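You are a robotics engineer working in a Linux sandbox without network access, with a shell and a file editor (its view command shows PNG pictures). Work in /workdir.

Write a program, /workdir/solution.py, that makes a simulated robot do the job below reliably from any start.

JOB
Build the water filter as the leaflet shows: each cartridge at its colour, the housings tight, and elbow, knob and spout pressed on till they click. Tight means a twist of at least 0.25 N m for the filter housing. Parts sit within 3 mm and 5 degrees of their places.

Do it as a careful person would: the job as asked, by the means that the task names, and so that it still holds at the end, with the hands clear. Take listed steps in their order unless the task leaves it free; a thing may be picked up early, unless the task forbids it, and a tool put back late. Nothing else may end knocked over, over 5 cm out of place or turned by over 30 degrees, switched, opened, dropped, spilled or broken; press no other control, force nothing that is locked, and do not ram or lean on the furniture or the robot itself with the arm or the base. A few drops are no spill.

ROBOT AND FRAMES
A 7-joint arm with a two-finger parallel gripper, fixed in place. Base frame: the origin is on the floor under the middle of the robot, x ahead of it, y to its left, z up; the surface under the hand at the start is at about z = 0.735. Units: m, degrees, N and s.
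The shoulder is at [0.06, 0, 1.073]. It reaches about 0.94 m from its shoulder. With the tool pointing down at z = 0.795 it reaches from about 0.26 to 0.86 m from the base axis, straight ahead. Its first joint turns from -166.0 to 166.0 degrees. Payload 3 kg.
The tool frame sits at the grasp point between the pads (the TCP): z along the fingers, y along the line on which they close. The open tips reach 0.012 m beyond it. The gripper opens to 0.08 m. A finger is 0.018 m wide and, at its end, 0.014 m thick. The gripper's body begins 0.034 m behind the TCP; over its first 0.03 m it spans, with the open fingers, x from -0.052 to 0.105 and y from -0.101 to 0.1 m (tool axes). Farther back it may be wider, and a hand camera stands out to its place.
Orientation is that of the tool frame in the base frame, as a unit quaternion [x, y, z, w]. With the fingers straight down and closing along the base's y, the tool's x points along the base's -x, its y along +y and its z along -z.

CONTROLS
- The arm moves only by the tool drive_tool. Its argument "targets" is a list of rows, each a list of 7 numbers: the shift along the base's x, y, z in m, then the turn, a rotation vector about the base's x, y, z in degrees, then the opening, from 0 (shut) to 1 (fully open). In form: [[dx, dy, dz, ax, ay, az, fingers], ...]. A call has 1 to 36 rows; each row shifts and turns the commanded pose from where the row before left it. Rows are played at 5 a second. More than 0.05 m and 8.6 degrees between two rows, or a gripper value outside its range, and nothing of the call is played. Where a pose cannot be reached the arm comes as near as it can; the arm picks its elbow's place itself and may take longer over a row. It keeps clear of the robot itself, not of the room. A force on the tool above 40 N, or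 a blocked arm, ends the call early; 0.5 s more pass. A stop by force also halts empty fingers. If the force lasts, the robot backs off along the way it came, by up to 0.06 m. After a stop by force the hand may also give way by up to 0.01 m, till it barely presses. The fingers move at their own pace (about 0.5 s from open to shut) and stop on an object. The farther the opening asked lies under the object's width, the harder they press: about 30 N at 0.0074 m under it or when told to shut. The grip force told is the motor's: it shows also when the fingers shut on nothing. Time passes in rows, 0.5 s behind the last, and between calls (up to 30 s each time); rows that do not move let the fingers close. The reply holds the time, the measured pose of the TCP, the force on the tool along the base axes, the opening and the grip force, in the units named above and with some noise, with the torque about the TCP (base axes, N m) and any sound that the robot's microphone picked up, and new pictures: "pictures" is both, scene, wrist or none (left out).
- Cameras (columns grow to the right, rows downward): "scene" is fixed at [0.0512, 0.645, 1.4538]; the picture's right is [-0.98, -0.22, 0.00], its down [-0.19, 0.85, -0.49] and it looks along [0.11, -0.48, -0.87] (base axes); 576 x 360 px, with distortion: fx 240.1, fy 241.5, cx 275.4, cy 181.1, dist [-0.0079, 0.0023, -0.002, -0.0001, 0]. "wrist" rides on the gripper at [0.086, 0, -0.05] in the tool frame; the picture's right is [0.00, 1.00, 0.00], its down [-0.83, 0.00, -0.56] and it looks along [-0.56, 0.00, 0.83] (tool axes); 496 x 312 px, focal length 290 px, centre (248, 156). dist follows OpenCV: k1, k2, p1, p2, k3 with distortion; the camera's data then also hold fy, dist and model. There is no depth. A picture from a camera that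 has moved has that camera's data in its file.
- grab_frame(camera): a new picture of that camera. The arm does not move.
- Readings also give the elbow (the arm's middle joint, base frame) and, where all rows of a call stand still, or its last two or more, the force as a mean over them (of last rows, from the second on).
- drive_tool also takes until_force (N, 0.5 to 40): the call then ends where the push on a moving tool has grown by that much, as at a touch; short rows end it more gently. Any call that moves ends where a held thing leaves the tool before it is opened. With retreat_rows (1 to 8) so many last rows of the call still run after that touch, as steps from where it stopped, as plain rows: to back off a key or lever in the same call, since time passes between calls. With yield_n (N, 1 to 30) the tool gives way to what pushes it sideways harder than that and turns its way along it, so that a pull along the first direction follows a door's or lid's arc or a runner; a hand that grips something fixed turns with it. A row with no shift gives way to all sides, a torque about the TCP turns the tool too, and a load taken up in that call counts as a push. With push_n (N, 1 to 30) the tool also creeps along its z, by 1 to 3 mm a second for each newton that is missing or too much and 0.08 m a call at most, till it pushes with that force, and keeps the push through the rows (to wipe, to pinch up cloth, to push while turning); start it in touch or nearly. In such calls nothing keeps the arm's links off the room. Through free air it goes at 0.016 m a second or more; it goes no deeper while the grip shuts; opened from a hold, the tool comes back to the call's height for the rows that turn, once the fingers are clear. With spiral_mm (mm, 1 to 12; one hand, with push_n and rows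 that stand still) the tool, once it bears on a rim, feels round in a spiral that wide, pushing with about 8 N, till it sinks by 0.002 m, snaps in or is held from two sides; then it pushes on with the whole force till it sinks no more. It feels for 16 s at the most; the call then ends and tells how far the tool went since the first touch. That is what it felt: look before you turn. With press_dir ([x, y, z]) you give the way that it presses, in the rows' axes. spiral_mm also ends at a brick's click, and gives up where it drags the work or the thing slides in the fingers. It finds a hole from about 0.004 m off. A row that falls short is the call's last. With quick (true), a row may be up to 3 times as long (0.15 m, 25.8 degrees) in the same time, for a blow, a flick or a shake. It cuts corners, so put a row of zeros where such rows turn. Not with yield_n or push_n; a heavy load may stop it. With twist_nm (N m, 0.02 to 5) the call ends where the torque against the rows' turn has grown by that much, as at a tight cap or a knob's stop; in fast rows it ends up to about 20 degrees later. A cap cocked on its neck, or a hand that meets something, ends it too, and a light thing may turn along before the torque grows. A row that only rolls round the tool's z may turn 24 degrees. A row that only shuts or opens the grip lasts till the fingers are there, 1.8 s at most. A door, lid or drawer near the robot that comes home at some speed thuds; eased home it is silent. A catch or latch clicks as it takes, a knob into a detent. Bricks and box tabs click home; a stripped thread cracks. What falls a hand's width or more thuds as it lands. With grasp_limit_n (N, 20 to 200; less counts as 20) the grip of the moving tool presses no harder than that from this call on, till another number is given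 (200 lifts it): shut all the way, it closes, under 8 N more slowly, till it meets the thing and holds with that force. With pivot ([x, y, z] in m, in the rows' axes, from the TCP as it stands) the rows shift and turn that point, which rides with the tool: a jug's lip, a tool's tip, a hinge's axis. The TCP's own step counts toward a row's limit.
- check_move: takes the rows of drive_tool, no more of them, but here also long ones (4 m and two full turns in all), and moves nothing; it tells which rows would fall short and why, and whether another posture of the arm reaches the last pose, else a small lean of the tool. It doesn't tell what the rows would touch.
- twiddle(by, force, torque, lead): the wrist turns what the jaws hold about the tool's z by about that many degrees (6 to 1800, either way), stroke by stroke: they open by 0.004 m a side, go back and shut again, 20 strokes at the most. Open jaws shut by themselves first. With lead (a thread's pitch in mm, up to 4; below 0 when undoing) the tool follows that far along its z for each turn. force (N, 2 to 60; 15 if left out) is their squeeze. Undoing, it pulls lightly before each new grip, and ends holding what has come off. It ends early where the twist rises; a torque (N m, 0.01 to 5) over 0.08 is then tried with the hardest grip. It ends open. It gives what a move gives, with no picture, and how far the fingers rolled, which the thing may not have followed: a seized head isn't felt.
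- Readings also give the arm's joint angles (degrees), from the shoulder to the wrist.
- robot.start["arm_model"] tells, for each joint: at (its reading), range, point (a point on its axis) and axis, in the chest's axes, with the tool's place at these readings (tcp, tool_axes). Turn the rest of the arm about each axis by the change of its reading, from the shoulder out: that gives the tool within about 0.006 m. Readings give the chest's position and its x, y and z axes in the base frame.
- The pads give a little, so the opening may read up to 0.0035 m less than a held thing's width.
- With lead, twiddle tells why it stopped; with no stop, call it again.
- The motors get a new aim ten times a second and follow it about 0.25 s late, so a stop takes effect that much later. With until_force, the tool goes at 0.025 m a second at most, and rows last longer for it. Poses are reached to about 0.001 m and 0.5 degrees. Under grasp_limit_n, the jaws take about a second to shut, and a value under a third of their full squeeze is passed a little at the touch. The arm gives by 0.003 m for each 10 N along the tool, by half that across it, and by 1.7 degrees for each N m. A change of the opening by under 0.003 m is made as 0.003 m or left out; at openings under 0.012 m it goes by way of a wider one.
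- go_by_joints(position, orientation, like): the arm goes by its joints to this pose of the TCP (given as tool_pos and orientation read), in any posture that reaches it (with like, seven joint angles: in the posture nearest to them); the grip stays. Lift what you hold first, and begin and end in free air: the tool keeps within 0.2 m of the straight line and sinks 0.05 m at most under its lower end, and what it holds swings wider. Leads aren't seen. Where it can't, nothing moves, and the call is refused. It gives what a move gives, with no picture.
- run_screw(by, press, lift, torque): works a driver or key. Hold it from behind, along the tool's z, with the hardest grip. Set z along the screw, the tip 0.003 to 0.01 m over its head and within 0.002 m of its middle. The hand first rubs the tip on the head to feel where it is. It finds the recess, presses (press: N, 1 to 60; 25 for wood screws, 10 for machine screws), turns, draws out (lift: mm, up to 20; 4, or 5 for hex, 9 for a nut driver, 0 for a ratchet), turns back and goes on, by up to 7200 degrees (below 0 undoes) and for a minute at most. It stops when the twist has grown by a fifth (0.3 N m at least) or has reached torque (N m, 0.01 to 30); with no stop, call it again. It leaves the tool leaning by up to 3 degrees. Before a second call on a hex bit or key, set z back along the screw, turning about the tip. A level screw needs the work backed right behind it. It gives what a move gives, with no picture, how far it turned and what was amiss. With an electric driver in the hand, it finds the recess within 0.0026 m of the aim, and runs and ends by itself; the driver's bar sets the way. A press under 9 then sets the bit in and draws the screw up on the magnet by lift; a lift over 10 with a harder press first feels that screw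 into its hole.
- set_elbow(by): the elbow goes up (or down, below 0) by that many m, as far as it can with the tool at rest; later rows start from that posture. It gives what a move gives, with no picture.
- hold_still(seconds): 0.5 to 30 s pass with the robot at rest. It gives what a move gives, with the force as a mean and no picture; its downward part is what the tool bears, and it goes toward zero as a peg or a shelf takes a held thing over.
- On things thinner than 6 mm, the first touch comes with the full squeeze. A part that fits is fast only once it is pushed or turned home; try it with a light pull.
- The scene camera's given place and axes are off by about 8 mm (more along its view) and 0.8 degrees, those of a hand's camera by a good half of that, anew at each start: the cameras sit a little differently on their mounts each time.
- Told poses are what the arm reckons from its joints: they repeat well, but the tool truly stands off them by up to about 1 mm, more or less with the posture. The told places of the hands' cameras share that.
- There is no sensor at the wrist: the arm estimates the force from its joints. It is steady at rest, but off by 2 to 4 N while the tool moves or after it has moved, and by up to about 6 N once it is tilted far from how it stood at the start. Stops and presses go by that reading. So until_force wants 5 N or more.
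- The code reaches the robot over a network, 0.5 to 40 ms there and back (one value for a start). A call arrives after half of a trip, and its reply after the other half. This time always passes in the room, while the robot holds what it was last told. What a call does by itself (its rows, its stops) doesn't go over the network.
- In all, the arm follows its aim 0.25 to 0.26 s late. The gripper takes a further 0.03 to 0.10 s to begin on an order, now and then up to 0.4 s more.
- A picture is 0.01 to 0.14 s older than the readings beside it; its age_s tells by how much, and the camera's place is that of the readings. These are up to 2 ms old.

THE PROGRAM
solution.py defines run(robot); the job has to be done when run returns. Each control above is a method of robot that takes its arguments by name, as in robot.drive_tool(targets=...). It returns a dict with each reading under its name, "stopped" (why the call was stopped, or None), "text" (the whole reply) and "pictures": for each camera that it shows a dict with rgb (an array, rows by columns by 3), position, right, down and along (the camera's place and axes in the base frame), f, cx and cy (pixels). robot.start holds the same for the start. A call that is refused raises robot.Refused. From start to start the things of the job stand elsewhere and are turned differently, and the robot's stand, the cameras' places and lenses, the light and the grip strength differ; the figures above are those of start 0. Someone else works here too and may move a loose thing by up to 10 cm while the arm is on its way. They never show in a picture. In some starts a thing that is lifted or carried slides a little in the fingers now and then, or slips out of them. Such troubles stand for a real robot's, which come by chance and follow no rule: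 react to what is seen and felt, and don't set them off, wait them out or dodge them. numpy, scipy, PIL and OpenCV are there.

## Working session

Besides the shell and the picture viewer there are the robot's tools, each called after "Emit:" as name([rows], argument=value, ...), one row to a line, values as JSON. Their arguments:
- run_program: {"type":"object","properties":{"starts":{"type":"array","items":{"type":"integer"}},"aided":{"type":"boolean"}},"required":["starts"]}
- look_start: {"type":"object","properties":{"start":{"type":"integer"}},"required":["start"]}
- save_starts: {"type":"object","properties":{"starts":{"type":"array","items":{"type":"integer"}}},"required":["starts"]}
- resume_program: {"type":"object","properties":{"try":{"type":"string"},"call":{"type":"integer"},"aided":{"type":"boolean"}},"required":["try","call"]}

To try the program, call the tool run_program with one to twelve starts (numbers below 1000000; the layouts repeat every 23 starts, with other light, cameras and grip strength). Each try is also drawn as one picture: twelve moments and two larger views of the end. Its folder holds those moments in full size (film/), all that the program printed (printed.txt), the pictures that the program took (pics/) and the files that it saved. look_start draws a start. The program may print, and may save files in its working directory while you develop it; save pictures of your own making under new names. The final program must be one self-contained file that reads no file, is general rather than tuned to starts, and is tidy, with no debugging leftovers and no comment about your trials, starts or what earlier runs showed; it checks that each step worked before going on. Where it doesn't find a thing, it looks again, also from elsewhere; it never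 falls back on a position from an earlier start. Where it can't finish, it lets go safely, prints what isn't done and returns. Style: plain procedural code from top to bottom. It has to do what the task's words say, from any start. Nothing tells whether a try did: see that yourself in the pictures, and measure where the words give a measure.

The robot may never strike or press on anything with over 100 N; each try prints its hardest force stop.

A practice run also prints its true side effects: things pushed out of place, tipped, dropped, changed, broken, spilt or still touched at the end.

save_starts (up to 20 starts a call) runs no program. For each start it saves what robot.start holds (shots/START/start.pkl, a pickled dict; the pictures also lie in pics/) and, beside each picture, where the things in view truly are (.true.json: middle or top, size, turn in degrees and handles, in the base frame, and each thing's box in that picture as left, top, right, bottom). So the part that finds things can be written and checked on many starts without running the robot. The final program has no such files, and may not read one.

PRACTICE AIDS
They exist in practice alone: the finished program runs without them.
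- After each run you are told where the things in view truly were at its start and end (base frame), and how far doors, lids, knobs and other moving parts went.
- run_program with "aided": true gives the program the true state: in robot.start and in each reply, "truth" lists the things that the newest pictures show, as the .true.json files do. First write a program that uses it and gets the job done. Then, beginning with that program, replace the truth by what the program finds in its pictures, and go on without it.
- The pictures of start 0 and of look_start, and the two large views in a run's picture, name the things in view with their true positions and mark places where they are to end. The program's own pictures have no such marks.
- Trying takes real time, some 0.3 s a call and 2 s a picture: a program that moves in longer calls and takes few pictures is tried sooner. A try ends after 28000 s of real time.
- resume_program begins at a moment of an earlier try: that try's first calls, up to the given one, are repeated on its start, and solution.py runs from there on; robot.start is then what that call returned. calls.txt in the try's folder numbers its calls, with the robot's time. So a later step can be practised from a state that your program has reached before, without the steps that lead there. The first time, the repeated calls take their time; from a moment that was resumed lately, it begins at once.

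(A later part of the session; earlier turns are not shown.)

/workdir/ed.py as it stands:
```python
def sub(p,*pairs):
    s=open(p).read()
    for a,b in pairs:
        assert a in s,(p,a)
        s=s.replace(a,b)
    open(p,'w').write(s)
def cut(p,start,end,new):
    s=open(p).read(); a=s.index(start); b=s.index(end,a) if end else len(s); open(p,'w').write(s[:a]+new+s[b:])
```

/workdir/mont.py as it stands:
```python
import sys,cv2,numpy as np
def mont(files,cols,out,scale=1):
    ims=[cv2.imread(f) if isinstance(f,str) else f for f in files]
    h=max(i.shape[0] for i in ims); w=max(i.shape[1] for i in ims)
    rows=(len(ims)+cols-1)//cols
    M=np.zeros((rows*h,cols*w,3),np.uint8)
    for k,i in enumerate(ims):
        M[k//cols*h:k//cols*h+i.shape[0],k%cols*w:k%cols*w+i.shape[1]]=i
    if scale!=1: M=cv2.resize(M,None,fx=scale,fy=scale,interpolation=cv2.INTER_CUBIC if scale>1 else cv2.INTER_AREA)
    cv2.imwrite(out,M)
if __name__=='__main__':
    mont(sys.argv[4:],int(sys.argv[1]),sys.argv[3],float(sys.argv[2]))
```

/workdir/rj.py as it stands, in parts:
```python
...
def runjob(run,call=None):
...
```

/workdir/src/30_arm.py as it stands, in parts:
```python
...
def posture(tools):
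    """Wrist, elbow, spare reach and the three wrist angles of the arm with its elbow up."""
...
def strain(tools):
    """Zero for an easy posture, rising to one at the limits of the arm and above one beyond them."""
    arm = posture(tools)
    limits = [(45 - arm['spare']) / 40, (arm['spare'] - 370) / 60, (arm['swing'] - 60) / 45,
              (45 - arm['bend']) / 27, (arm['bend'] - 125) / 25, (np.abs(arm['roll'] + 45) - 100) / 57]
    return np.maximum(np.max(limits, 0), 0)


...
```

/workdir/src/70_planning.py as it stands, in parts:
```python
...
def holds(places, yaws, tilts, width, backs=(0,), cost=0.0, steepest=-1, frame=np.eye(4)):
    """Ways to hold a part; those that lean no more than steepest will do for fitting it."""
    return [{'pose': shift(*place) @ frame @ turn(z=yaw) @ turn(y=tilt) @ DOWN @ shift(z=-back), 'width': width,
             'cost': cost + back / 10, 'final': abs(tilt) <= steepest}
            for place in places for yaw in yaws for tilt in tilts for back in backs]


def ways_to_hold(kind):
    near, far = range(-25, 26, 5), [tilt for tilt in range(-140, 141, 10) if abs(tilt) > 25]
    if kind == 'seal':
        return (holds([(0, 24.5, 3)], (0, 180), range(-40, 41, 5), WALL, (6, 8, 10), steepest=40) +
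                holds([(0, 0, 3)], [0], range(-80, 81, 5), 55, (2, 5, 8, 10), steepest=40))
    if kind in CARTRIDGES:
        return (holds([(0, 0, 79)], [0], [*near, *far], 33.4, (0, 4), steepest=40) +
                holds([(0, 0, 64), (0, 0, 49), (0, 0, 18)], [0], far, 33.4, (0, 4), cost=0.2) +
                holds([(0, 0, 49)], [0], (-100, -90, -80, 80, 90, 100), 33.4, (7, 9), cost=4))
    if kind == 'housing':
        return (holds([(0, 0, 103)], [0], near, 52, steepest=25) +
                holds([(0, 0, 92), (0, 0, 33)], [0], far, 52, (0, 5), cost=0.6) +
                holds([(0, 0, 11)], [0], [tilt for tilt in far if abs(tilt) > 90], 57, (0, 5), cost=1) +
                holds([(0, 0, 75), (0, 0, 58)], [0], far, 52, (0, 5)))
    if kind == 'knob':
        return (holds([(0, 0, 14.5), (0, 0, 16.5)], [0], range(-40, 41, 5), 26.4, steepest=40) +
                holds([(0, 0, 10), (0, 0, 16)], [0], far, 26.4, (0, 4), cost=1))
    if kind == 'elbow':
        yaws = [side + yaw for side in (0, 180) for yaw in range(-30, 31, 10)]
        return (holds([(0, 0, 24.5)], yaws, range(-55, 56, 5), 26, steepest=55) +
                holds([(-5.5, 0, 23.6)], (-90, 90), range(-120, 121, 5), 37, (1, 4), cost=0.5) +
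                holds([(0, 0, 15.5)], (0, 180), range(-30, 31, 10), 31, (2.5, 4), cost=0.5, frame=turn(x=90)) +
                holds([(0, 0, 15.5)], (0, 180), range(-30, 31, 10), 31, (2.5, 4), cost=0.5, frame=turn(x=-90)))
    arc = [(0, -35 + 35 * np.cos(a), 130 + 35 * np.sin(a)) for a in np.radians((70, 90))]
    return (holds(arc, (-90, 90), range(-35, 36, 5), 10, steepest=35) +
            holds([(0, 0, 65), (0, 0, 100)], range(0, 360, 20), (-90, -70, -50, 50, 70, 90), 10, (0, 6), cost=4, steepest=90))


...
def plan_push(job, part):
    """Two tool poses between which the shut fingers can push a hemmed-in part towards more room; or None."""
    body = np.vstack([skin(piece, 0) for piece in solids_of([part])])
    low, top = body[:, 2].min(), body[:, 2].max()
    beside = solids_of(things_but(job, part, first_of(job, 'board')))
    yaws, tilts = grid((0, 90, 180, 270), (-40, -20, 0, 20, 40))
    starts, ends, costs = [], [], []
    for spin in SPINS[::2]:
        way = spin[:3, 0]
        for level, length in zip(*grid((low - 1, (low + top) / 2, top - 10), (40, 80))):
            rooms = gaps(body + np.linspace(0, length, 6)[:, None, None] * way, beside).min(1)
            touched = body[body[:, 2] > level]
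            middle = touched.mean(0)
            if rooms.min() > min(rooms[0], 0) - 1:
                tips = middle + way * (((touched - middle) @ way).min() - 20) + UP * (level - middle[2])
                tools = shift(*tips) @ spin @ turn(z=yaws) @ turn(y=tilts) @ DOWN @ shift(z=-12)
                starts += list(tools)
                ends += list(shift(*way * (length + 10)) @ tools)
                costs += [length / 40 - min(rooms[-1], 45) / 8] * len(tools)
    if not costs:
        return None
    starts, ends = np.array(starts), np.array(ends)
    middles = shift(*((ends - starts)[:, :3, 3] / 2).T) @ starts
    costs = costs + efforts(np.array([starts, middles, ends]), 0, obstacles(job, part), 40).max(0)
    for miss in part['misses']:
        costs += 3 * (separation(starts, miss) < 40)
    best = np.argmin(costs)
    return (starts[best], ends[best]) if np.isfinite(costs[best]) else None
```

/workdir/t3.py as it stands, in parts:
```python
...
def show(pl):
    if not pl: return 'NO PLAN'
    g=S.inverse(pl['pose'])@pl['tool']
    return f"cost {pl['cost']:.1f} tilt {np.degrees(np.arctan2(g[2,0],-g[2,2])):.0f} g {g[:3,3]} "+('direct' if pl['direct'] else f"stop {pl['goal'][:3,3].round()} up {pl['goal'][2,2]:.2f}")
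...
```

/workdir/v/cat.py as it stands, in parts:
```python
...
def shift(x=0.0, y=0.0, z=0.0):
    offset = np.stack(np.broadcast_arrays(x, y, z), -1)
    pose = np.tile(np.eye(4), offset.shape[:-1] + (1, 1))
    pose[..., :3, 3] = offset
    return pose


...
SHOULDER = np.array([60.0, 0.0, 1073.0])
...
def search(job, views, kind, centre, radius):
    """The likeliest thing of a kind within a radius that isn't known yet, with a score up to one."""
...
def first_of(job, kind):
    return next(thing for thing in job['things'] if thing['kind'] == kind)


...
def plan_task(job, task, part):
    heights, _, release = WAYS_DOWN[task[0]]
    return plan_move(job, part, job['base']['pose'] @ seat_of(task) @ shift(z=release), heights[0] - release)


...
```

```bash
cd /workdir && cat t_plan.py; cat off.py; ls runs | tail -150 | tr '\n' ' '
```

```text
from off import *
import sys
ST=[('seal',(x,0,47),40) for x in S.BOSSES]+[(k,(x,0,52),32) for k,x in zip(S.CARTRIDGES,S.BOSSES)]+[('housing',(x,0,49),113) for x in S.BOSSES]+[('elbow',(-157,0,34),25),('knob',(157,-27,34),22),('spout',(157,24,34),30)]
def go(run):
    V=load(run); T=pickle.load(open(run+'/things.pkl','rb'))
    for t in T: t['shape']=S.SHAPES[t['kind']]; t['misses']=[]
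    job=dict(things=T,held=None,mount=np.load(run+'/mount2.npy'),survey=V,base=T[0]); S.measure_light(job,V)
    out=[]; t0=time.time(); done=[]
    todo=list(ST)
    while todo:
      for kind,p,rise in todo:
        seat=job['base']['pose']@S.shift(*p)
        c=[t for t in T if t['kind']==kind and not any(t is d for d in done)]
        plans=[(S.plan_move(job,t,seat,rise),t) for t in c]
        ok=[q for q in plans if q[0]]
        if ok or kind not in S.CARTRIDGES or sum(t[0] in S.CARTRIDGES for t in todo)==1: break
      todo.remove((kind,p,rise))
      if 1:
        part=min(ok,key=lambda q:q[0]['cost'])[1] if ok else c[0]
        o=kind[:3]
        for n in range(5):
            pl=S.plan_move(job,part,seat,rise) if n else [q[0] for q in plans if q[1] is part][0]
            if not pl: o+=' FAIL'; break
            g=S.inverse(pl['pose'])@pl['tool']; th=np.degrees(np.arctan2(-g[2,0]*-1,-g[2,2]))
            o+=f" c{pl['cost']:.1f}(t{th:.0f},h{g[2,3]:.0f}"+(f",y{S.heading(g[:3,1])-90:.0f}" if kind in S.KEYED else '')+')'
            if pl['direct']: break
            part['pose']=pl['goal']
            if .9<part['pose'][2,2]<.99: part['pose']=S.shift(*part['pose'][:3,3]-[0,0,2.7])@S.turn(z=S.heading(part['pose'][:3,0])); o+='r'
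            o+='>S' if S.upright(part) else '>L'
        part['pose']=seat@S.shift(z={'seal':-13,'housing':-9}.get(kind,0)); done.append(part); out.append(o)
    print(run[-7:],' | '.join(out),round(time.time()-t0),flush=True)
for run in SURV:
    if len(sys.argv)>1 and run.split('start')[1] not in sys.argv[1:]: continue
    go(run)
import glob,pickle,os,types,numpy as np,cv2,time
np.set_printoptions(precision=2,suppress=True,linewidth=200)
S=types.ModuleType('S'); src=''.join(open(f).read() for f in sorted(glob.glob('/workdir/src/[0-9]*.py')))
open('/workdir/v/cat.py','w').write(src); exec(compile(src,'/workdir/v/cat.py','exec'),S.__dict__)
SURV=sorted(glob.glob('/workdir/runs/01[56]_*'),key=lambda r:int(r.split('start')[1]))
def load(run):
    L=pickle.load(open(run+'/log.pkl','rb'))
    V=[]
    for l in L:
        v=S.read_picture(dict(l,gripper_width=l['width'])); v['log']=l; V.append(v)
    return V
def truths(V):
    T={}
    for v in V:
        for t in v['log']['truth']: T[(t['name'],tuple(t['centre']) if 'housing' in t['name'] else 0)]=t
    return list(T.values())
def job_of(run,V):
    f=run+'/mount.npy'; job={}
    if os.path.exists(f): job['mount']=np.load(f)
    else: S.calibrate(job,V[:12])
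    return job

KIND={'filter base':'base','housing seal':'seal','sediment cartridge':'sediment','carbon cartridge':'carbon','mineral cartridge':'mineral','filter housing':'housing','spout':'spout','tap knob':'knob','inlet elbow':'elbow','seal rest':'rest','walnut pastry board':'board','spout stand':'stand'}
MID={'base':(0,0,36),'seal':(0,0,3),'sediment':(0,0,49),'carbon':(0,0,49),'mineral':(0,0,49),'housing':(0,0,61),'spout':(0,-31,85.5),'knob':(0,0,9.5),'elbow':(-5.5,0,16),'rest':(0,0,6),'board':(0,0,-6),'stand':(0,0,15)}
def true_thing(t):
    k=KIND[t['name']]; R=S.turn(z=t['yaw'])@(S.turn(y=t['tilt']) if k!='spout' else S.turn(x=t['tilt']))
    return S.new_thing(k,S.shift(*np.array(t['centre'])*1000)@R@S.shift(*-np.array(MID[k])))
def true_things(V): return [true_thing(t) for t in truths(V) if t['name'] in KIND]
def centre(th): return S.carry(th['pose'],MID[th['kind']])
def overlay(job,v,things,zoom=2,crop=None):
    im=cv2.resize((v['rgb'][:,:,::-1]*255).astype(np.uint8),None,fx=zoom,fy=zoom,interpolation=cv2.INTER_CUBIC); cam=S.camera_of(job,v)
    for th in things:
        P,_=S.visible_outline(th,S.solids_of([o for o in job['things'] if o is not th and o['kind']!='board']),v,cam)
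        for q in (S.project(v,cam,P)+.5)*zoom-.5: cv2.circle(im,tuple(np.round(q*8).astype(int)),7,(0,255,0),-1,cv2.LINE_AA,3)
    if crop:
        c=S.project(v,cam,centre(things[0]))*zoom; im=cv2.getRectSubPix(im,(crop,crop),tuple(c))
    return cv2.rotate(im,cv2.ROTATE_180)
from mont import mont
002_start1 004_start3 005_start3 006_start3 007_start3 008_start3 009_start3 010_start3 011_start3 012_start3 013_start3 014_start3 015_start14 015_start3 016_start0 016_start1 016_start10 016_start11 016_start13 016_start15 016_start18 016_start2 016_start20 016_start4 016_start9 017_start2 018_start2 019_start2 020_start2 021_start2 022_start0 022_start1 022_start3 022_start4 023_start3 023_start4 024_start3 024_start4 025_start3 025_start4 026_start0 026_start5 027_start0 028_start0 029_start10 029_start11 029_start13 029_start18 029_start6 029_start7 029_start8 029_start9 030_start10 031_start0 031_start11 031_start12 031_start14 031_start18 031_start19 031_start2 031_start21 031_start22 031_start3 031_start4 031_start8 032_start11 032_start12 032_start13 032_start14 032_start15 032_start16 032_start18 032_start19 032_start2 032_start20 032_start22 032_start8 
```

```bash
cd /workdir && python3 - <<'E'
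from ed import *
sub('src/30_arm.py',
("""    limits = [(45 - arm['spare']) / 40, (arm['spare'] - 370) / 60, (arm['swing'] - 60) / 45,
              (45 - arm['bend']) / 27, (arm['bend'] - 125) / 25, (np.abs(arm['roll'] + 45) - 100) / 57]""",
"""    straight = np.maximum(20 - arm['bend'], 0)
    limits = [(45 - arm['spare']) / 43, (arm['spare'] - 370) / 60, (arm['swing'] - 60 + 4 * straight) / 45,
              (45 - arm['bend'] - 0.8 * straight) / 29, (arm['bend'] - 125) / 25, (np.abs(arm['roll'] + 45) - 100) / 57]"""))
sub('src/70_planning.py',
("""                holds([(0, 0, 49)], [0], (-100, -90, -80, 80, 90, 100), 33.4, (7, 9), cost=4))""",
"""                holds([(0, 0, 88)], [0], [tilt for tilt in range(-145, 146, 5) if abs(tilt) > 35], 33.4, (4, 8), cost=3) +
                holds([(0, 0, 49)], [0], (-100, -90, -80, 80, 90, 100), 33.4, (7, 9), cost=4))"""))
E
cat > t4.py <<'E'
from t3 import *
for run,call in (('032_start14',228),('032_start19',227),('032_start16',230),('032_start16',248)):
    V,at=runjob(run); job=at(call); part=S.first_of(job,'sediment'); p0=part['pose']
    for d in (0,5,10,15):
        part['pose']=S.shift(d)@p0; t0=time.time(); pl=S.plan_task(job,('sediment',-90,0),part)
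        print(run,d,show(pl),pl and ({k:round(float(v),1) for k,v in S.posture(pl['tool']).items() if v.ndim==0},pl['tool'][2,1].round(2)),round(time.time()-t0,1))
E
python3 t4.py
```

```text
032_start14 0 cost 3.1 tilt 40 g [-0.  0. 79.] direct ({'spare': 6.4, 'swing': 2.7, 'bend': 18.3, 'roll': -176.5}, np.float64(0.0)) 0.9
032_start14 5 cost 3.6 tilt 40 g [ 2.57  0.   82.06] direct ({'spare': 4.7, 'swing': 2.5, 'bend': 19.6, 'roll': -176.6}, np.float64(0.0)) 0.7
032_start14 10 cost 6.2 tilt -50 g [-3.06  0.   81.57] stop [582.  26. 735.] up 1.00 ({'spare': 4.2, 'swing': 25.3, 'bend': 8.3, 'roll': -28.1}, np.float64(-0.0)) 2.6
032_start14 15 cost 9.2 tilt -45 g [-5.66 -0.   93.66] stop [582.  26. 735.] up 1.00 ({'spare': 4.5, 'swing': 3.5, 'bend': 14.2, 'roll': 4.3}, np.float64(-0.0)) 2.6
032_start19 0 cost 6.3 tilt 50 g [ 3.06  0.   81.57] stop [575. 108. 735.] up 1.00 ({'spare': 8.4, 'swing': 22.5, 'bend': 8.8, 'roll': -154.9}, np.float64(0.0)) 2.5
032_start19 5 cost 9.0 tilt -45 g [-2.83 -0.   90.83] stop [575. 108. 735.] up 1.00 ({'spare': 4.6, 'swing': 1.3, 'bend': 13.9, 'roll': -1.6}, np.float64(-0.0)) 2.5
032_start19 10 NO PLAN None 0.1
032_start19 15 NO PLAN None 0.1
032_start16 0 cost 10.4 tilt -60 g [-6.93  0.   92.  ] stop [568. 114. 735.] up 1.00 ({'spare': 6.4, 'swing': 34.0, 'bend': 40.8, 'roll': -97.4}, np.float64(-0.13)) 2.8
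032_start16 5 cost 11.3 tilt -55 g [-6.55  0.   92.59] stop [568. 114. 735.] up 1.00 ({'spare': 4.4, 'swing': 41.3, 'bend': 41.2, 'roll': -91.8}, np.float64(-0.13)) 3.3
032_start16 10 cost 12.1 tilt 65 g [ 7.25  0.   91.38] stop [568. 114. 735.] up 1.00 ({'spare': 7.3, 'swing': 24.0, 'bend': 33.2, 'roll': 76.9}, np.float64(0.26)) 3.4
032_start16 15 NO PLAN None 0.1
032_start16 0 NO PLAN None 0.1
032_start16 5 NO PLAN None 0.1
032_start16 10 NO PLAN None 0.1
032_start16 15 NO PLAN None 0.1
```

```bash
cd /workdir && python3 - <<'E'
from ed import *
sub('src/70_planning.py',
("""            if rooms.min() > min(rooms[0], 0) - 1:
""","""            reaches = np.linalg.norm(middle + np.outer((0, length), way) - SHOULDER, axis=1)
            if rooms.min() > min(rooms[0], 0) - 1 and reaches[1] < max(reaches[0] - 10, 850):
"""))
E
for f in runs/02[6-9]*/out.txt runs/03[0-9]*/out.txt; do python3 - "$f" <<'E'
import sys,re,numpy as np
L=open(sys.argv[1]).read().splitlines()
for i,l in enumerate(L):
    m=re.search(r'find_again (\w+) (\d+) (\[.*?\]) moved \[(.*?)\]',l)
    if m:
        d=np.array(m.group(4).split(),float)
        if np.hypot(*d[:2])>12 and not any('!!' in k for k in L[max(0,i-8):i]): print(sys.argv[1][5:17],i,l.strip()[:110],'|',L[i-1].strip()[:50])
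    m=re.search(r'still_there ([\d.]+) ([-\d.]+) \[(.*?)\]',l)
    if m and (float(m.group(2))<0.1 or np.abs(np.array(m.group(3).split(),float)).max()>3): print(sys.argv[1][5:17],i,l.strip())
    if 'not in view' in l: print(sys.argv[1][5:17],i,l.strip(),L[i-1][:60])
E
done
```

```text
029_start10/ 207 still_there: not in view [573 p144] ('elbow', -157, 0) at [ 96. 518. 751.] err [ 0.91
029_start11/ 169 still_there 0.35 0.08 [1.85 0.15 0.  ]
029_start18/ 192 find_again housing 35 [0.0, 0.0] moved [-22.35 -32.52   0.01] | find_again housing 45 [0.0, 0.0] moved [ -3.79 -26
029_start18/ 193 find_again housing 220 [0.02, 0.0] moved [ 140.67 -141.28   -0.01] | find_again housing 35 [0.0, 0.0] moved [-22.35 -32
029_start18/ 194 find_again housing 45 [0.0, 0.0] moved [ 14.86 -33.29   0.01] | find_again housing 220 [0.02, 0.0] moved [ 140.67 
029_start18/ 195 find_again housing 700 [0.12, 0.0] moved [-208.51  324.49  -51.62] | find_again housing 45 [0.0, 0.0] moved [ 14.86 -33
029_start18/ 196 find_again housing 45 [0.0, 0.0] moved [ 11.17 -33.39  -0.01] | find_again housing 700 [0.12, 0.0] moved [-208.51 
029_start18/ 197 find_again housing 900 [0.14, 0.0] moved [-285.72  283.72  -52.3 ] | find_again housing 45 [0.0, 0.0] moved [ 11.17 -33
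029_start18/ 198 find_again housing 45 [0.0, 0.0] moved [ -3.02 -26.09   0.01] | find_again housing 900 [0.14, 0.0] moved [-285.72 
029_start18/ 199 find_again housing 35 [0.0, 0.0] moved [-21.39 -31.33  -0.02] | find_again housing 45 [0.0, 0.0] moved [ -3.02 -26
029_start18/ 200 find_again housing 220 [0.02, 0.0] moved [ 162.52 -124.66   34.52] | find_again housing 35 [0.0, 0.0] moved [-21.39 -31
029_start18/ 201 find_again housing 45 [0.0, 0.0] moved [29.82 12.82 -0.01] | find_again housing 220 [0.02, 0.0] moved [ 162.52 
029_start18/ 202 find_again housing 700 [0.17, 0.0] moved [-211.06  323.88  -52.48] | find_again housing 45 [0.0, 0.0] moved [29.82 12.8
029_start18/ 203 find_again housing 45 [0.0, 0.0] moved [ -2.98 -25.55  -0.  ] | find_again housing 700 [0.17, 0.0] moved [-211.06 
029_start18/ 204 find_again housing 900 [0.15, 0.0] moved [-288.75  280.61  -51.44] | find_again housing 45 [0.0, 0.0] moved [ -2.98 -25
029_start18/ 205 find_again housing 45 [0.0, 0.0] moved [ 16.15 -32.64  -0.01] | find_again housing 900 [0.15, 0.0] moved [-288.75 
029_start18/ 206 find_again housing 35 [0.0, 0.0] moved [-22.12 -30.12   0.01] | find_again housing 45 [0.0, 0.0] moved [ 16.15 -32
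029_start18/ 207 find_again housing 220 [0.02, 0.0] moved [159.58 -95.65  34.56] | find_again housing 35 [0.0, 0.0] moved [-22.12 -30
029_start18/ 208 find_again housing 45 [0.0, 0.0] moved [38.61  5.56 -0.01] | find_again housing 220 [0.02, 0.0] moved [159.58 -
029_start18/ 209 find_again housing 700 [0.12, 0.0] moved [-215.2   334.41  -48.23] | find_again housing 45 [0.0, 0.0] moved [38.61  5.5
029_start18/ 210 find_again housing 45 [0.0, 0.0] moved [ 14.63 -33.15   0.01] | find_again housing 700 [0.12, 0.0] moved [-215.2  
029_start18/ 211 find_again housing 900 [0.14, 0.0] moved [-288.42  281.81  -52.35] | find_again housing 45 [0.0, 0.0] moved [ 14.63 -33
029_start18/ 212 find_again housing 45 [0.0, 0.0] moved [37.87  6.92 -0.01] | find_again housing 900 [0.14, 0.0] moved [-288.42 
029_start7/o 218 still_there 0.65 0.08 [-0.08 -0.17  0.  ]
029_start8/o 52 still_there 0.28 0.08 [-1.42  0.27 -0.  ]
030_start10/ 77 still_there 0.27 0.07 [-0.04  0.3  -0.  ]
030_start10/ 169 find_again spout 700 [0.06, 0.01, 0.01] moved [-341.58  215.45 -107.4 ] | find_again stand 130 [0.39, 0.54] moved [0.12 1.02
030_start10/ 170 find_again spout 45 [0.04, 0.01, 0.05] moved [-12.87   0.27 -17.22] | find_again spout 700 [0.06, 0.01, 0.01] moved [-34
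030_start10/ 172 find_again spout 900 [0.04, 0.0, 0.01] moved [-341.87  214.32 -104.38] | find_again stand 130 [0.38, 0.52] moved [-0.1   0.
030_start10/ 173 find_again spout 45 [0.04, 0.01, 0.05] moved [-13.01   4.7  -17.41] | find_again spout 900 [0.04, 0.0, 0.01] moved [-341
030_start10/ 174 find_again spout 35 [0.04, 0.01, 0.05] moved [-12.44  -0.1  -17.22] | find_again spout 45 [0.04, 0.01, 0.05] moved [-13.
030_start10/ 176 find_again spout 220 [0.13, 0.0, 0.01] moved [-110.02   28.42 -108.32] | find_again stand 130 [0.43, 0.53] moved [-0.12 -1.
030_start10/ 177 find_again spout 45 [0.04, 0.01, 0.04] moved [ -32.83   25.5  -100.05] | find_again spout 220 [0.13, 0.0, 0.01] moved [-110
030_start10/ 179 find_again spout 700 [0.07, 0.0, 0.01] moved [-343.31  212.03 -103.56] | find_again stand 130 [0.4, 0.55] moved [0.1 0.8 0.
030_start10/ 180 find_again spout 45 [0.04, 0.01, 0.04] moved [ -31.92   27.24 -101.73] | find_again spout 700 [0.07, 0.0, 0.01] moved [-343
030_start10/ 182 find_again spout 900 [0.05, 0.0, 0.01] moved [-342.22  214.47 -105.46] | find_again stand 130 [0.4, 0.56] moved [-0.46 -0.4
030_start10/ 183 find_again spout 45 [0.05, 0.01, 0.04] moved [ 28.6  -30.81 -96.82] | find_again spout 900 [0.05, 0.0, 0.01] moved [-342
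030_start10/ 184 find_again spout 35 [0.04, 0.01, 0.06] moved [-14.01   3.   -17.37] | find_again spout 45 [0.05, 0.01, 0.04] moved [ 28.
030_start10/ 186 find_again spout 220 [0.14, 0.0, 0.02] moved [-111.11   28.85  -97.26] | find_again stand 130 [0.43, 0.51] moved [ 0.23 -0.
030_start10/ 187 find_again spout 45 [0.04, 0.01, 0.04] moved [-12.57  -1.51 -17.19] | find_again spout 220 [0.14, 0.0, 0.02] moved [-111
030_start10/ 189 find_again spout 700 [0.14, 0.01, 0.01] moved [  10.74 -687.46 -118.03] | find_again stand 130 [0.43, 0.58] moved [-0.2   0.
030_start10/ 190 find_again spout 45 [0.04, 0.01, 0.05] moved [-12.4    5.05 -17.21] | find_again spout 700 [0.14, 0.01, 0.01] moved [  1
030_start10/ 192 find_again spout 900 [0.09, 0.01, 0.01] moved [-351.92  205.2   -92.18] | find_again stand 130 [0.4, 0.55] moved [-0.26 -0.2
030_start10/ 193 find_again spout 45 [0.05, 0.01, 0.05] moved [-14.36   4.89 -17.5 ] | find_again spout 900 [0.09, 0.01, 0.01] moved [-35
030_start10/ 194 find_again spout 35 [0.04, 0.01, 0.05] moved [-14.57   3.4  -17.54] | find_again spout 45 [0.05, 0.01, 0.05] moved [-14.
030_start10/ 196 find_again spout 220 [0.17, 0.0, 0.01] moved [-108.89   26.21  -88.34] | find_again stand 130 [0.48, 0.62] moved [-0.59 -0.
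032_start22/ 119 still_there 0.25 0.05 [-1.08  1.32 -0.  ]
032_start22/ 121 find_again housing 60 [0.36, 0.05] moved [-24.84 -18.12   0.7 ] | find_again base 60 [0.1, 0.4] moved [-0.11  0.15 -
```

```bash
cd /workdir && python3 - <<'E'
import glob,re,collections,numpy as np
D=collections.defaultdict(list)
for f in sorted(glob.glob('runs/0[23][0-9]*/out.txt')):
    if f<'runs/029': continue
    L=open(f).read().splitlines()
    for i,l in enumerate(L):
        m=re.search(r'still_there ([\d.]+) ([-\d.]+) \[(.*?)\]',l)
        if m:
            k=re.search(r"\('(\w+)'",L[i-1])
            if not k: continue
            D[k.group(1)].append((float(m.group(1)),float(m.group(2))))
            if float(m.group(1))<0.55 or float(m.group(2))<0.13: print(f[5:17],i,L[i-1][:120],'|',l.strip(),'|',' / '.join(x.strip()[:80] for x in L[i+1:i+3]))
for k,v in D.items():
    v=np.array(v); print(k,len(v),np.sort(v[:,0])[:8],np.sort(v[:,1])[:8],np.median(v,0))
E
```

```text
029_start10/ 129 [343 p100] ('housing', 0.0, 0) at [235. 644. 773.] err [-0.6   0.01 -0.97] yaw 93.7 cost 6.0 tilt -70 h 94 yaw 0 stop [  | still_there 0.49 0.2 [0.29 0.37 0.  ] | gripped 52.7 35.4 / lower 44.9 [ 0.03 -0.53] [-0.1, -2.2, -3.5]
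029_start10/ 250 [669 p162] ('spout', 157, 24) at [799. 308. 844.] err [ 1.59  2.39 -2.42] yaw -2.7 cost 0.4 tilt -10 h 165 yaw 90 direct | still_there 0.3 0.1 [-0.21 -0.16 -0.  ] | gripped 9.2 35.0 / lower 28.1 [ 0.74 -0.36] [-0.2, -1.5, 0.2]
029_start11/ 109 [266 p90] ('seal', 90.0, 0) at [744. 417. 797.] err [ 0.17  0.64 -1.01] yaw 32.4 cost 2.5 tilt -10 h 4 yaw 0 direct | still_there 0.49 0.23 [-0.25 -0.43  0.  ] | !! pick_up: touched early seal 270 [-0.27 -0.15  2.83] [1.2, -0.7, 7.2] / find_again seal 35 [0.69, 0.82] moved [-0.52 -0.17  1.6 ]
029_start11/ 169 [405 p134] ('seal', 90.0, 0) at [758. 414. 792.] err [-0.09 -0.13 -0.87] yaw -75.2 cost 4.8 tilt -10 h 13 yaw 0 direct | still_there 0.35 0.08 [1.85 0.15 0.  ] | gripped 54.3 34.7 / [call 413 drive_tool stopped: stopped in row 4: the held thing left the tool; th
029_start7/o 218 [589 p147] ('elbow', -157, 0) at [590. 286. 763.] err [0.33 0.36 0.38] yaw 0.6 cost 5.3 tilt -20 h 24 yaw 10 direct | still_there 0.65 0.08 [-0.08 -0.17  0.  ] | gripped 25.4 24.1 / lower 22.7 [0.01 0.03] [-2.8, -1.9, 1.7]
029_start7/o 244 [643 p163] ('spout', 157, 24) at [837. 276. 844.] err [ 3.82 -2.5  -1.22] yaw 4.3 cost 0.2 tilt -10 h 165 yaw 90 direct | still_there 0.46 0.16 [-0.41  1.87 -0.  ] | gripped 9.6 24.3 / lower 27.4 [-1.25  0.82] [-0.2, -2.4, 0.7]
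029_start8/o 52 [135 p49] ('seal', 90.0, 0) at [ 711. -251.  789.] err [ 0.3  -3.81 -7.12] yaw 33.7 cost 3.9 tilt 15 h 13 yaw 0 direct | still_there 0.28 0.08 [-1.42  0.27 -0.  ] | gripped 45.1 41.6 / lower 23.6 [-0.25  0.87] [0.1, 0.1, -6.6]
029_start8/o 78 [216 p80] ('seal', 90.0, 0) at [637. -89. 785.] err [ 0.67 -1.14  0.63] yaw -141.8 cost 1.0 tilt 5 h 4 yaw 0 direct | still_there 0.46 0.17 [ 0.24 -0.38 -0.  ] | !! pick_up: touched early seal 220 [-0.33  0.26  8.57] [0.5, 2.3, 0.3] / find_again seal 35 [0.32, 0.35] moved [ 0.11 -0.03  0.25]
029_start8/o 82 [227 p84] ('seal', 90.0, 0) at [637. -89. 785.] err [ 0.78 -1.17  0.88] yaw -142.5 cost 1.0 tilt 5 h 4 yaw 0 direct | still_there 0.39 0.16 [-0.    0.09 -0.  ] | !! pick_up: touched early seal 231 [0.22 0.02 8.26] [-0.8, 2.9, 0.3] / find_again seal 35 [0.12, 0.32] moved [-0.01 -0.    0.01]
029_start8/o 86 [238 p88] ('seal', 90.0, 0) at [637. -89. 785.] err [ 0.77 -1.17  0.9 ] yaw -142.9 cost 1.0 tilt 5 h 4 yaw 0 direct | still_there 0.46 0.19 [ 0.27 -0.26 -0.  ] | !! pick_up: touched early seal 242 [-0.59 -0.9   8.28] [-0.6, 1.3, 0.8] / find_again seal 35 [0.3, 0.31] moved [ 0.01 -0.02 -0.01]
029_start8/o 90 [249 p92] ('seal', 90.0, 0) at [637. -89. 785.] err [ 0.78 -1.19  0.89] yaw -143.1 cost 1.0 tilt 5 h 4 yaw 0 direct | still_there 0.36 0.15 [ 0.22  0.28 -0.  ] | !! pick_up: touched early seal 253 [-0.37 -0.02  8.31] [-0.3, 1.7, 1.2] / find_again seal 35 [0.11, 0.32] moved [-0.06  0.04  0.07]
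029_start8/o 94 [260 p96] ('seal', 90.0, 0) at [637. -89. 785.] err [ 0.72 -1.15  0.96] yaw -143.6 cost 1.7 tilt 10 h 4 yaw 0 direct | still_there 0.47 0.21 [-0.02 -0.15 -0.  ] | !! pick_up: touched early seal 264 [-2.1   0.97  8.94] [-1.3, 2.7, 2.5] / find_again seal 35 [0.14, 0.31] moved [-0.03 -0.15 -0.12]
029_start8/o 98 [271 p100] ('seal', 90.0, 0) at [637. -89. 785.] err [ 0.7  -1.3   0.84] yaw -143.7 cost 1.8 tilt 15 h 4 yaw 0 direct | still_there 0.46 0.17 [ 0.19  0.06 -0.  ] | !! pick_up: touched early seal 275 [-2.43 -0.07  9.17] [-1.7, -0.6, 2.4] / find_again seal 35 [0.13, 0.33] moved [0.07 0.14 0.06]
029_start8/o 102 [282 p104] ('seal', 90.0, 0) at [637. -89. 785.] err [ 0.76 -1.16  0.9 ] yaw -143.9 cost 1.8 tilt 0 h 4 yaw 0 direct | still_there 0.35 0.17 [-0.23 -0.07 -0.  ] | !! pick_up: touched early seal 286 [-0.23 -0.05  7.9 ] [-0.8, 1.0, 2.4] / find_again seal 35 [0.34, 0.33] moved [-0.12 -0.07 -0.14]
029_start8/o 106 [293 p108] ('seal', 90.0, 0) at [637. -89. 785.] err [ 0.64 -1.23  0.76] yaw -127.2 cost 1.8 tilt 15 h 4 yaw 0 direct | still_there 0.45 0.21 [ 0.15  0.28 -0.  ] | !! pick_up: touched early seal 297 [-2.34  0.19  9.18] [0.5, 1.8, 0.8] / find_again seal 35 [0.12, 0.29] moved [0.11 0.04 0.06]
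029_start8/o 110 [304 p112] ('seal', 90.0, 0) at [637. -89. 785.] err [ 0.75 -1.2   0.82] yaw -127.6 cost 1.9 tilt 15 h 4 yaw 0 direct | still_there 0.45 0.17 [ 0.04  0.08 -0.  ] | !! pick_up: touched early seal 308 [-1.65  0.12  9.7 ] [0.5, 0.4, 0.7] / find_again seal 35 [0.12, 0.29] moved [-0.04  0.01  0.  ]
029_start8/o 114 [315 p116] ('seal', 90.0, 0) at [637. -89. 785.] err [ 0.71 -1.19  0.83] yaw -127.9 cost 2.1 tilt -0 h 4 yaw 0 direct | still_there 0.4 0.17 [-0.27 -0.03 -0.  ] | !! pick_up: touched early seal 319 [-0.69  0.7   8.26] [-1.2, 1.3, 1.1] / find_again seal 35 [0.33, 0.34] moved [-0.01 -0.04  0.08]
029_start8/o 118 [326 p120] ('seal', 90.0, 0) at [637. -89. 785.] err [ 0.7  -1.23  0.9 ] yaw -127.9 cost 2.2 tilt -0 h 4 yaw 0 direct | still_there 0.45 0.18 [ 0.2  -0.08  0.  ] | !! pick_up: touched early seal 330 [ 0.27 -0.28  8.09] [-0.1, 0.1, 0.1] / find_again seal 35 [0.13, 0.31] moved [ 0.16  0.13 -0.  ]
029_start8/o 122 [337 p124] ('seal', 90.0, 0) at [637. -89. 785.] err [ 0.86 -1.09  0.9 ] yaw -128.0 cost 2.3 tilt 15 h 4 yaw 0 direct | still_there 0.49 0.21 [-0.08  0.02 -0.  ] | !! pick_up: touched early seal 341 [-2.22  1.05  9.9 ] [-1.2, 2.3, 1.6] / find_again seal 35 [0.13, 0.32] moved [-0.17  0.15 -0.15]
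029_start8/o 126 [348 p128] ('seal', 90.0, 0) at [637. -89. 785.] err [ 0.68 -0.94  0.75] yaw -128.0 cost 2.3 tilt 20 h 4 yaw 0 direct | still_there 0.51 0.22 [ 0.14 -0.3  -0.  ] | !! pick_up: touched early seal 352 [-3.15  0.1  10.03] [0.7, 1.8, 3.0] / find_again seal 35 [0.33, 0.32] moved [ 0.11 -0.37 -0.04]
029_start8/o 130 [359 p132] ('seal', 90.0, 0) at [637. -89. 785.] err [ 0.79 -1.32  0.72] yaw -143.6 cost 2.3 tilt -10 h 4 yaw 0 direct | still_there 0.38 0.2 [-0.37  0.3  -0.  ] | !! pick_up: touched early seal 363 [1.58 0.19 9.16] [-2.2, 0.8, 1.7] / find_again seal 35 [0.33, 0.32] moved [-0.21  0.2   0.07]
029_start8/o 134 [370 p136] ('seal', 90.0, 0) at [637. -89. 785.] err [-0.42 -1.11  0.79] yaw -120.3 cost 2.4 tilt 0 h 4 yaw 0 direct | still_there 0.35 0.14 [-0.47  0.02 -0.  ] | !! pick_up: touched early seal 375 [0.87 0.16 7.61] [-1.3, 1.5, 1.0] / find_again seal 35 [0.33, 0.31] moved [0.07 0.09 0.08]
029_start8/o 138 [382 p140] ('seal', 90.0, 0) at [637. -89. 785.] err [-0.35 -1.03  0.87] yaw -125.8 cost 1.6 tilt 0 h 4 yaw 0 direct | still_there 0.38 0.15 [ 0.51 -0.05  0.  ] | !! pick_up: touched early seal 386 [0.11 0.66 8.85] [-1.3, 0.1, 1.1] / find_again seal 35 [0.11, 0.29] moved [ 0.13 -0.13  0.19]
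029_start8/o 142 [393 p144] ('seal', 90.0, 0) at [637. -89. 785.] err [-0.23 -1.15  1.06] yaw -126.0 cost 1.6 tilt -0 h 4 yaw 0 direct | still_there 0.38 0.15 [ 0.25  0.11 -0.  ] | !! pick_up: touched early seal 397 [0.31 0.3  8.54] [-0.5, 2.7, 1.7] / find_again seal 35 [0.15, 0.3] moved [ 0.07 -0.04  0.01]
029_start8/o 146 [404 p148] ('seal', 90.0, 0) at [637. -89. 785.] err [-0.16 -1.2   1.07] yaw -126.6 cost 1.8 tilt 0 h 4 yaw 0 direct | still_there 0.41 0.18 [0.16 0.07 0.  ] | !! pick_up: touched early seal 408 [-0.37 -0.35  8.14] [0.4, 3.4, 1.4] / find_again seal 35 [0.34, 0.3] moved [-0.16  0.03 -0.28]
029_start8/o 150 [416 p152] ('seal', 90.0, 0) at [637. -89. 785.] err [-0.32 -1.17  0.79] yaw -124.6 cost 2.2 tilt -5 h 4 yaw 0 direct | still_there 0.38 0.17 [-0.16 -0.11 -0.  ] | !! pick_up: touched early seal 421 [1.65 1.   8.41] [0.7, 1.7, -0.5] / find_again seal 35 [0.32, 0.32] moved [ 0.04 -0.01  0.16]
029_start8/o 154 [428 p156] ('seal', 90.0, 0) at [637. -89. 785.] err [-0.28 -1.18  0.95] yaw -124.5 cost 2.5 tilt 10 h 9 yaw 0 direct | still_there 0.42 0.16 [ 0.03  0.03 -0.  ] | !! pick_up: touched early seal 432 [-1.12 -0.54  3.9 ] [-1.3, 2.6, 1.9] / find_again seal 35 [0.14, 0.29] moved [ 0.12  0.05 -0.17]
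029_start8/o 158 [439 p160] ('seal', 90.0, 0) at [637. -89. 785.] err [-0.15 -1.13  0.78] yaw -124.7 cost 2.5 tilt 20 h 4 yaw 0 direct | still_there 0.43 0.18 [-0.05  0.03 -0.  ] | !! pick_up: touched early seal 443 [-3.64  0.26  9.19] [-2.0, 1.7, 0.1] / find_again seal 35 [0.12, 0.32] moved [ 0.04 -0.1  -0.1 ]
029_start8/o 162 [450 p164] ('seal', 90.0, 0) at [637. -89. 785.] err [-0.11 -1.23  0.69] yaw -125.0 cost 2.6 tilt -5 h 4 yaw 0 direct | still_there 0.42 0.17 [-0.44 -0.   -0.  ] | !! pick_up: touched early seal 454 [ 1.15 -0.65  8.25] [0.4, 1.0, -0.6] / find_again seal 35 [0.33, 0.32] moved [-0.08  0.09 -0.08]
029_start8/o 166 [461 p168] ('seal', 90.0, 0) at [637. -89. 785.] err [-0.19 -1.13  0.61] yaw -125.2 cost 2.7 tilt -0 h 4 yaw 0 direct | still_there 0.42 0.16 [-0.33 -0.12 -0.  ] | !! pick_up: touched early seal 466 [0.63 0.77 7.8 ] [-0.2, 2.3, 1.7] / find_again seal 35 [0.32, 0.33] moved [-0.06  0.04  0.14]
029_start8/o 170 [473 p172] ('seal', 90.0, 0) at [637. -89. 785.] err [-0.25 -1.1   0.75] yaw -125.2 cost 2.8 tilt -20 h 4 yaw 0 direct | still_there 0.38 0.17 [ 0.24  0.01 -0.  ] | !! pick_up: touched early seal 478 [2.98 1.01 9.75] [0.4, 1.2, 2.7] / find_again seal 35 [0.34, 0.35] moved [-0.02 -0.09  0.12]
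029_start8/o 174 [485 p176] ('seal', 90.0, 0) at [637. -89. 785.] err [-0.27 -1.19  0.87] yaw -125.2 cost 2.9 tilt 25 h 4 yaw 0 direct | still_there 0.5 0.21 [-0.04 -0.09 -0.  ] | !! pick_up: touched early seal 489 [-4.66  0.26  9.32] [-0.3, 2.9, 0.7] / find_again seal 35 [0.13, 0.34] moved [0.06 0.   0.04]
029_start8/o 178 [496 p180] ('seal', 90.0, 0) at [637. -89. 785.] err [-0.21 -1.19  0.91] yaw -125.9 cost 3.1 tilt -0 h 9 yaw 0 direct | still_there 0.42 0.18 [0.07 0.09 0.  ] | !! pick_up: touched early seal 500 [0.2  0.64 2.99] [-0.2, 0.8, 1.2] / find_again seal 35 [0.32, 0.32] moved [ 0.19 -0.08 -0.09]
029_start8/o 182 [507 p184] ('seal', 90.0, 0) at [637. -89. 785.] err [-0.01 -1.27  0.81] yaw -126.1 cost 3.1 tilt -10 h 4 yaw 0 direct | still_there 0.5 0.19 [-0.14  0.24 -0.  ] | !! pick_up: touched early seal 511 [1.47 0.42 8.87] [-0.2, 2.4, 0.8] / find_again seal 35 [0.31, 0.32] moved [-0.33  0.05  0.09]
029_start8/o 186 [518 p188] ('seal', 90.0, 0) at [637. -89. 785.] err [-0.34 -1.22  0.9 ] yaw -125.8 cost 3.3 tilt 10 h 4 yaw 0 direct | still_there 0.47 0.19 [ 0.13  0.01 -0.  ] | !! pick_up: touched early seal 522 [-1.15  0.01  8.74] [1.3, 0.8, 1.0] / Not done: seal, sediment, carbon, mineral, housing, housing, housing, elbow, kno
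029_start9/o 224 [610 p158] ('spout', 157, 24) at [862. 237. 844.] err [-0.37  0.79 -2.99] yaw 1.0 cost 0.3 tilt -10 h 165 yaw 90 direct | still_there 0.54 0.23 [ 0.95 -0.26  0.  ] | gripped 9.4 29.7 / lower 28.1 [-0.12 -0.21] [0.4, 0.8, 0.3]
030_start10/ 77 [646 p11] ('spout', 157, 24) at [799. 309. 844.] err [ 1.32  1.25 -2.51] yaw 0.5 cost 0.4 tilt -10 h 165 yaw 90 direct | still_there 0.27 0.07 [-0.04  0.3  -0.  ] | gripped 9.2 35.1 / lower 28.2 [1.17 0.62] [0.0, -1.2, 1.1]
032_start11/ 163 [461 p123] ('housing', 90.0, 0) at [251. 470. 798.] err [0.16 0.22 2.51] yaw 29.6 cost 0.6 tilt 20 h 103 yaw 0 direct | still_there 0.57 0.11 [0.63 1.16 0.  ] | gripped 53.6 35.0 / lower 124.0 [-0.25  0.02] [4.2, -0.7, 1.8]
032_start15/ 235 [651 p166] ('spout', 157, 24) at [869. 312. 846.] err [ 1.3   2.34 -1.13] yaw 0.5 cost 0.3 tilt -15 h 165 yaw 90 direct | still_there 0.47 0.16 [ 0.47 -0.22  0.  ] | gripped 9.4 27.6 / lower 28.6 [-0.42  0.1 ] [0.5, 2.7, -0.8]
032_start2/o 212 [590 p148] ('spout', 157, 24) at [868. 311. 847.] err [ 0.03  1.08 -0.06] yaw -0.3 cost 0.4 tilt -15 h 165 yaw 90 direct | still_there 0.54 0.24 [ 1.1  -0.08 -0.  ] | gripped 9.4 42.7 / lower 27.8 [-0.13 -0.32] [-0.8, 2.6, -3.1]
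032_start22/ 119 [317 p105] ('housing', -90.0, 0) at [430. 599. 774.] err [ 0.2  -0.17  0.36] yaw 110.0 cost 6.2 tilt 80 h 76 yaw 0 stop  | still_there 0.25 0.05 [-1.08  1.32 -0.  ] | find_again base 60 [0.1, 0.4] moved [-0.11  0.15 -0.  ] / find_again housing 60 [0.36, 0.05] moved [-24.84 -18.12   0.7 ]
seal 224 [0.28 0.35 0.35 0.35 0.36 0.38 0.38 0.38] [0.08 0.08 0.14 0.15 0.15 0.15 0.16 0.16] [0.85 0.42]
mineral 22 [0.73 0.73 0.73 0.73 0.77 0.78 0.79 0.79] [0.2  0.24 0.24 0.28 0.3  0.31 0.32 0.33] [0.825 0.34 ]
carbon 22 [0.76 0.88 0.89 0.9  0.9  0.9  0.91 0.91] [0.2  0.21 0.32 0.33 0.35 0.35 0.35 0.36] [0.94  0.365]
sediment 21 [0.73 0.76 0.79 0.82 0.82 0.82 0.82 0.82] [0.26 0.28 0.29 0.3  0.31 0.33 0.33 0.34] [0.87 0.36]
housing 86 [0.25 0.49 0.57 0.65 0.65 0.68 0.68 0.68] [0.05 0.11 0.14 0.14 0.16 0.16 0.17 0.17] [0.78 0.26]
elbow 48 [0.57 0.6  0.62 0.62 0.64 0.65 0.66 0.67] [0.08 0.13 0.14 0.15 0.19 0.19 0.22 0.22] [0.745 0.315]
knob 14 [0.78 0.8  0.81 0.84 0.84 0.86 0.86 0.88] [0.33 0.34 0.35 0.35 0.37 0.37 0.37 0.38] [0.87  0.375]
spout 14 [0.27 0.3  0.46 0.47 0.54 0.54 0.57 0.61] [0.07 0.1  0.16 0.16 0.21 0.22 0.23 0.24] [0.59  0.235]
```

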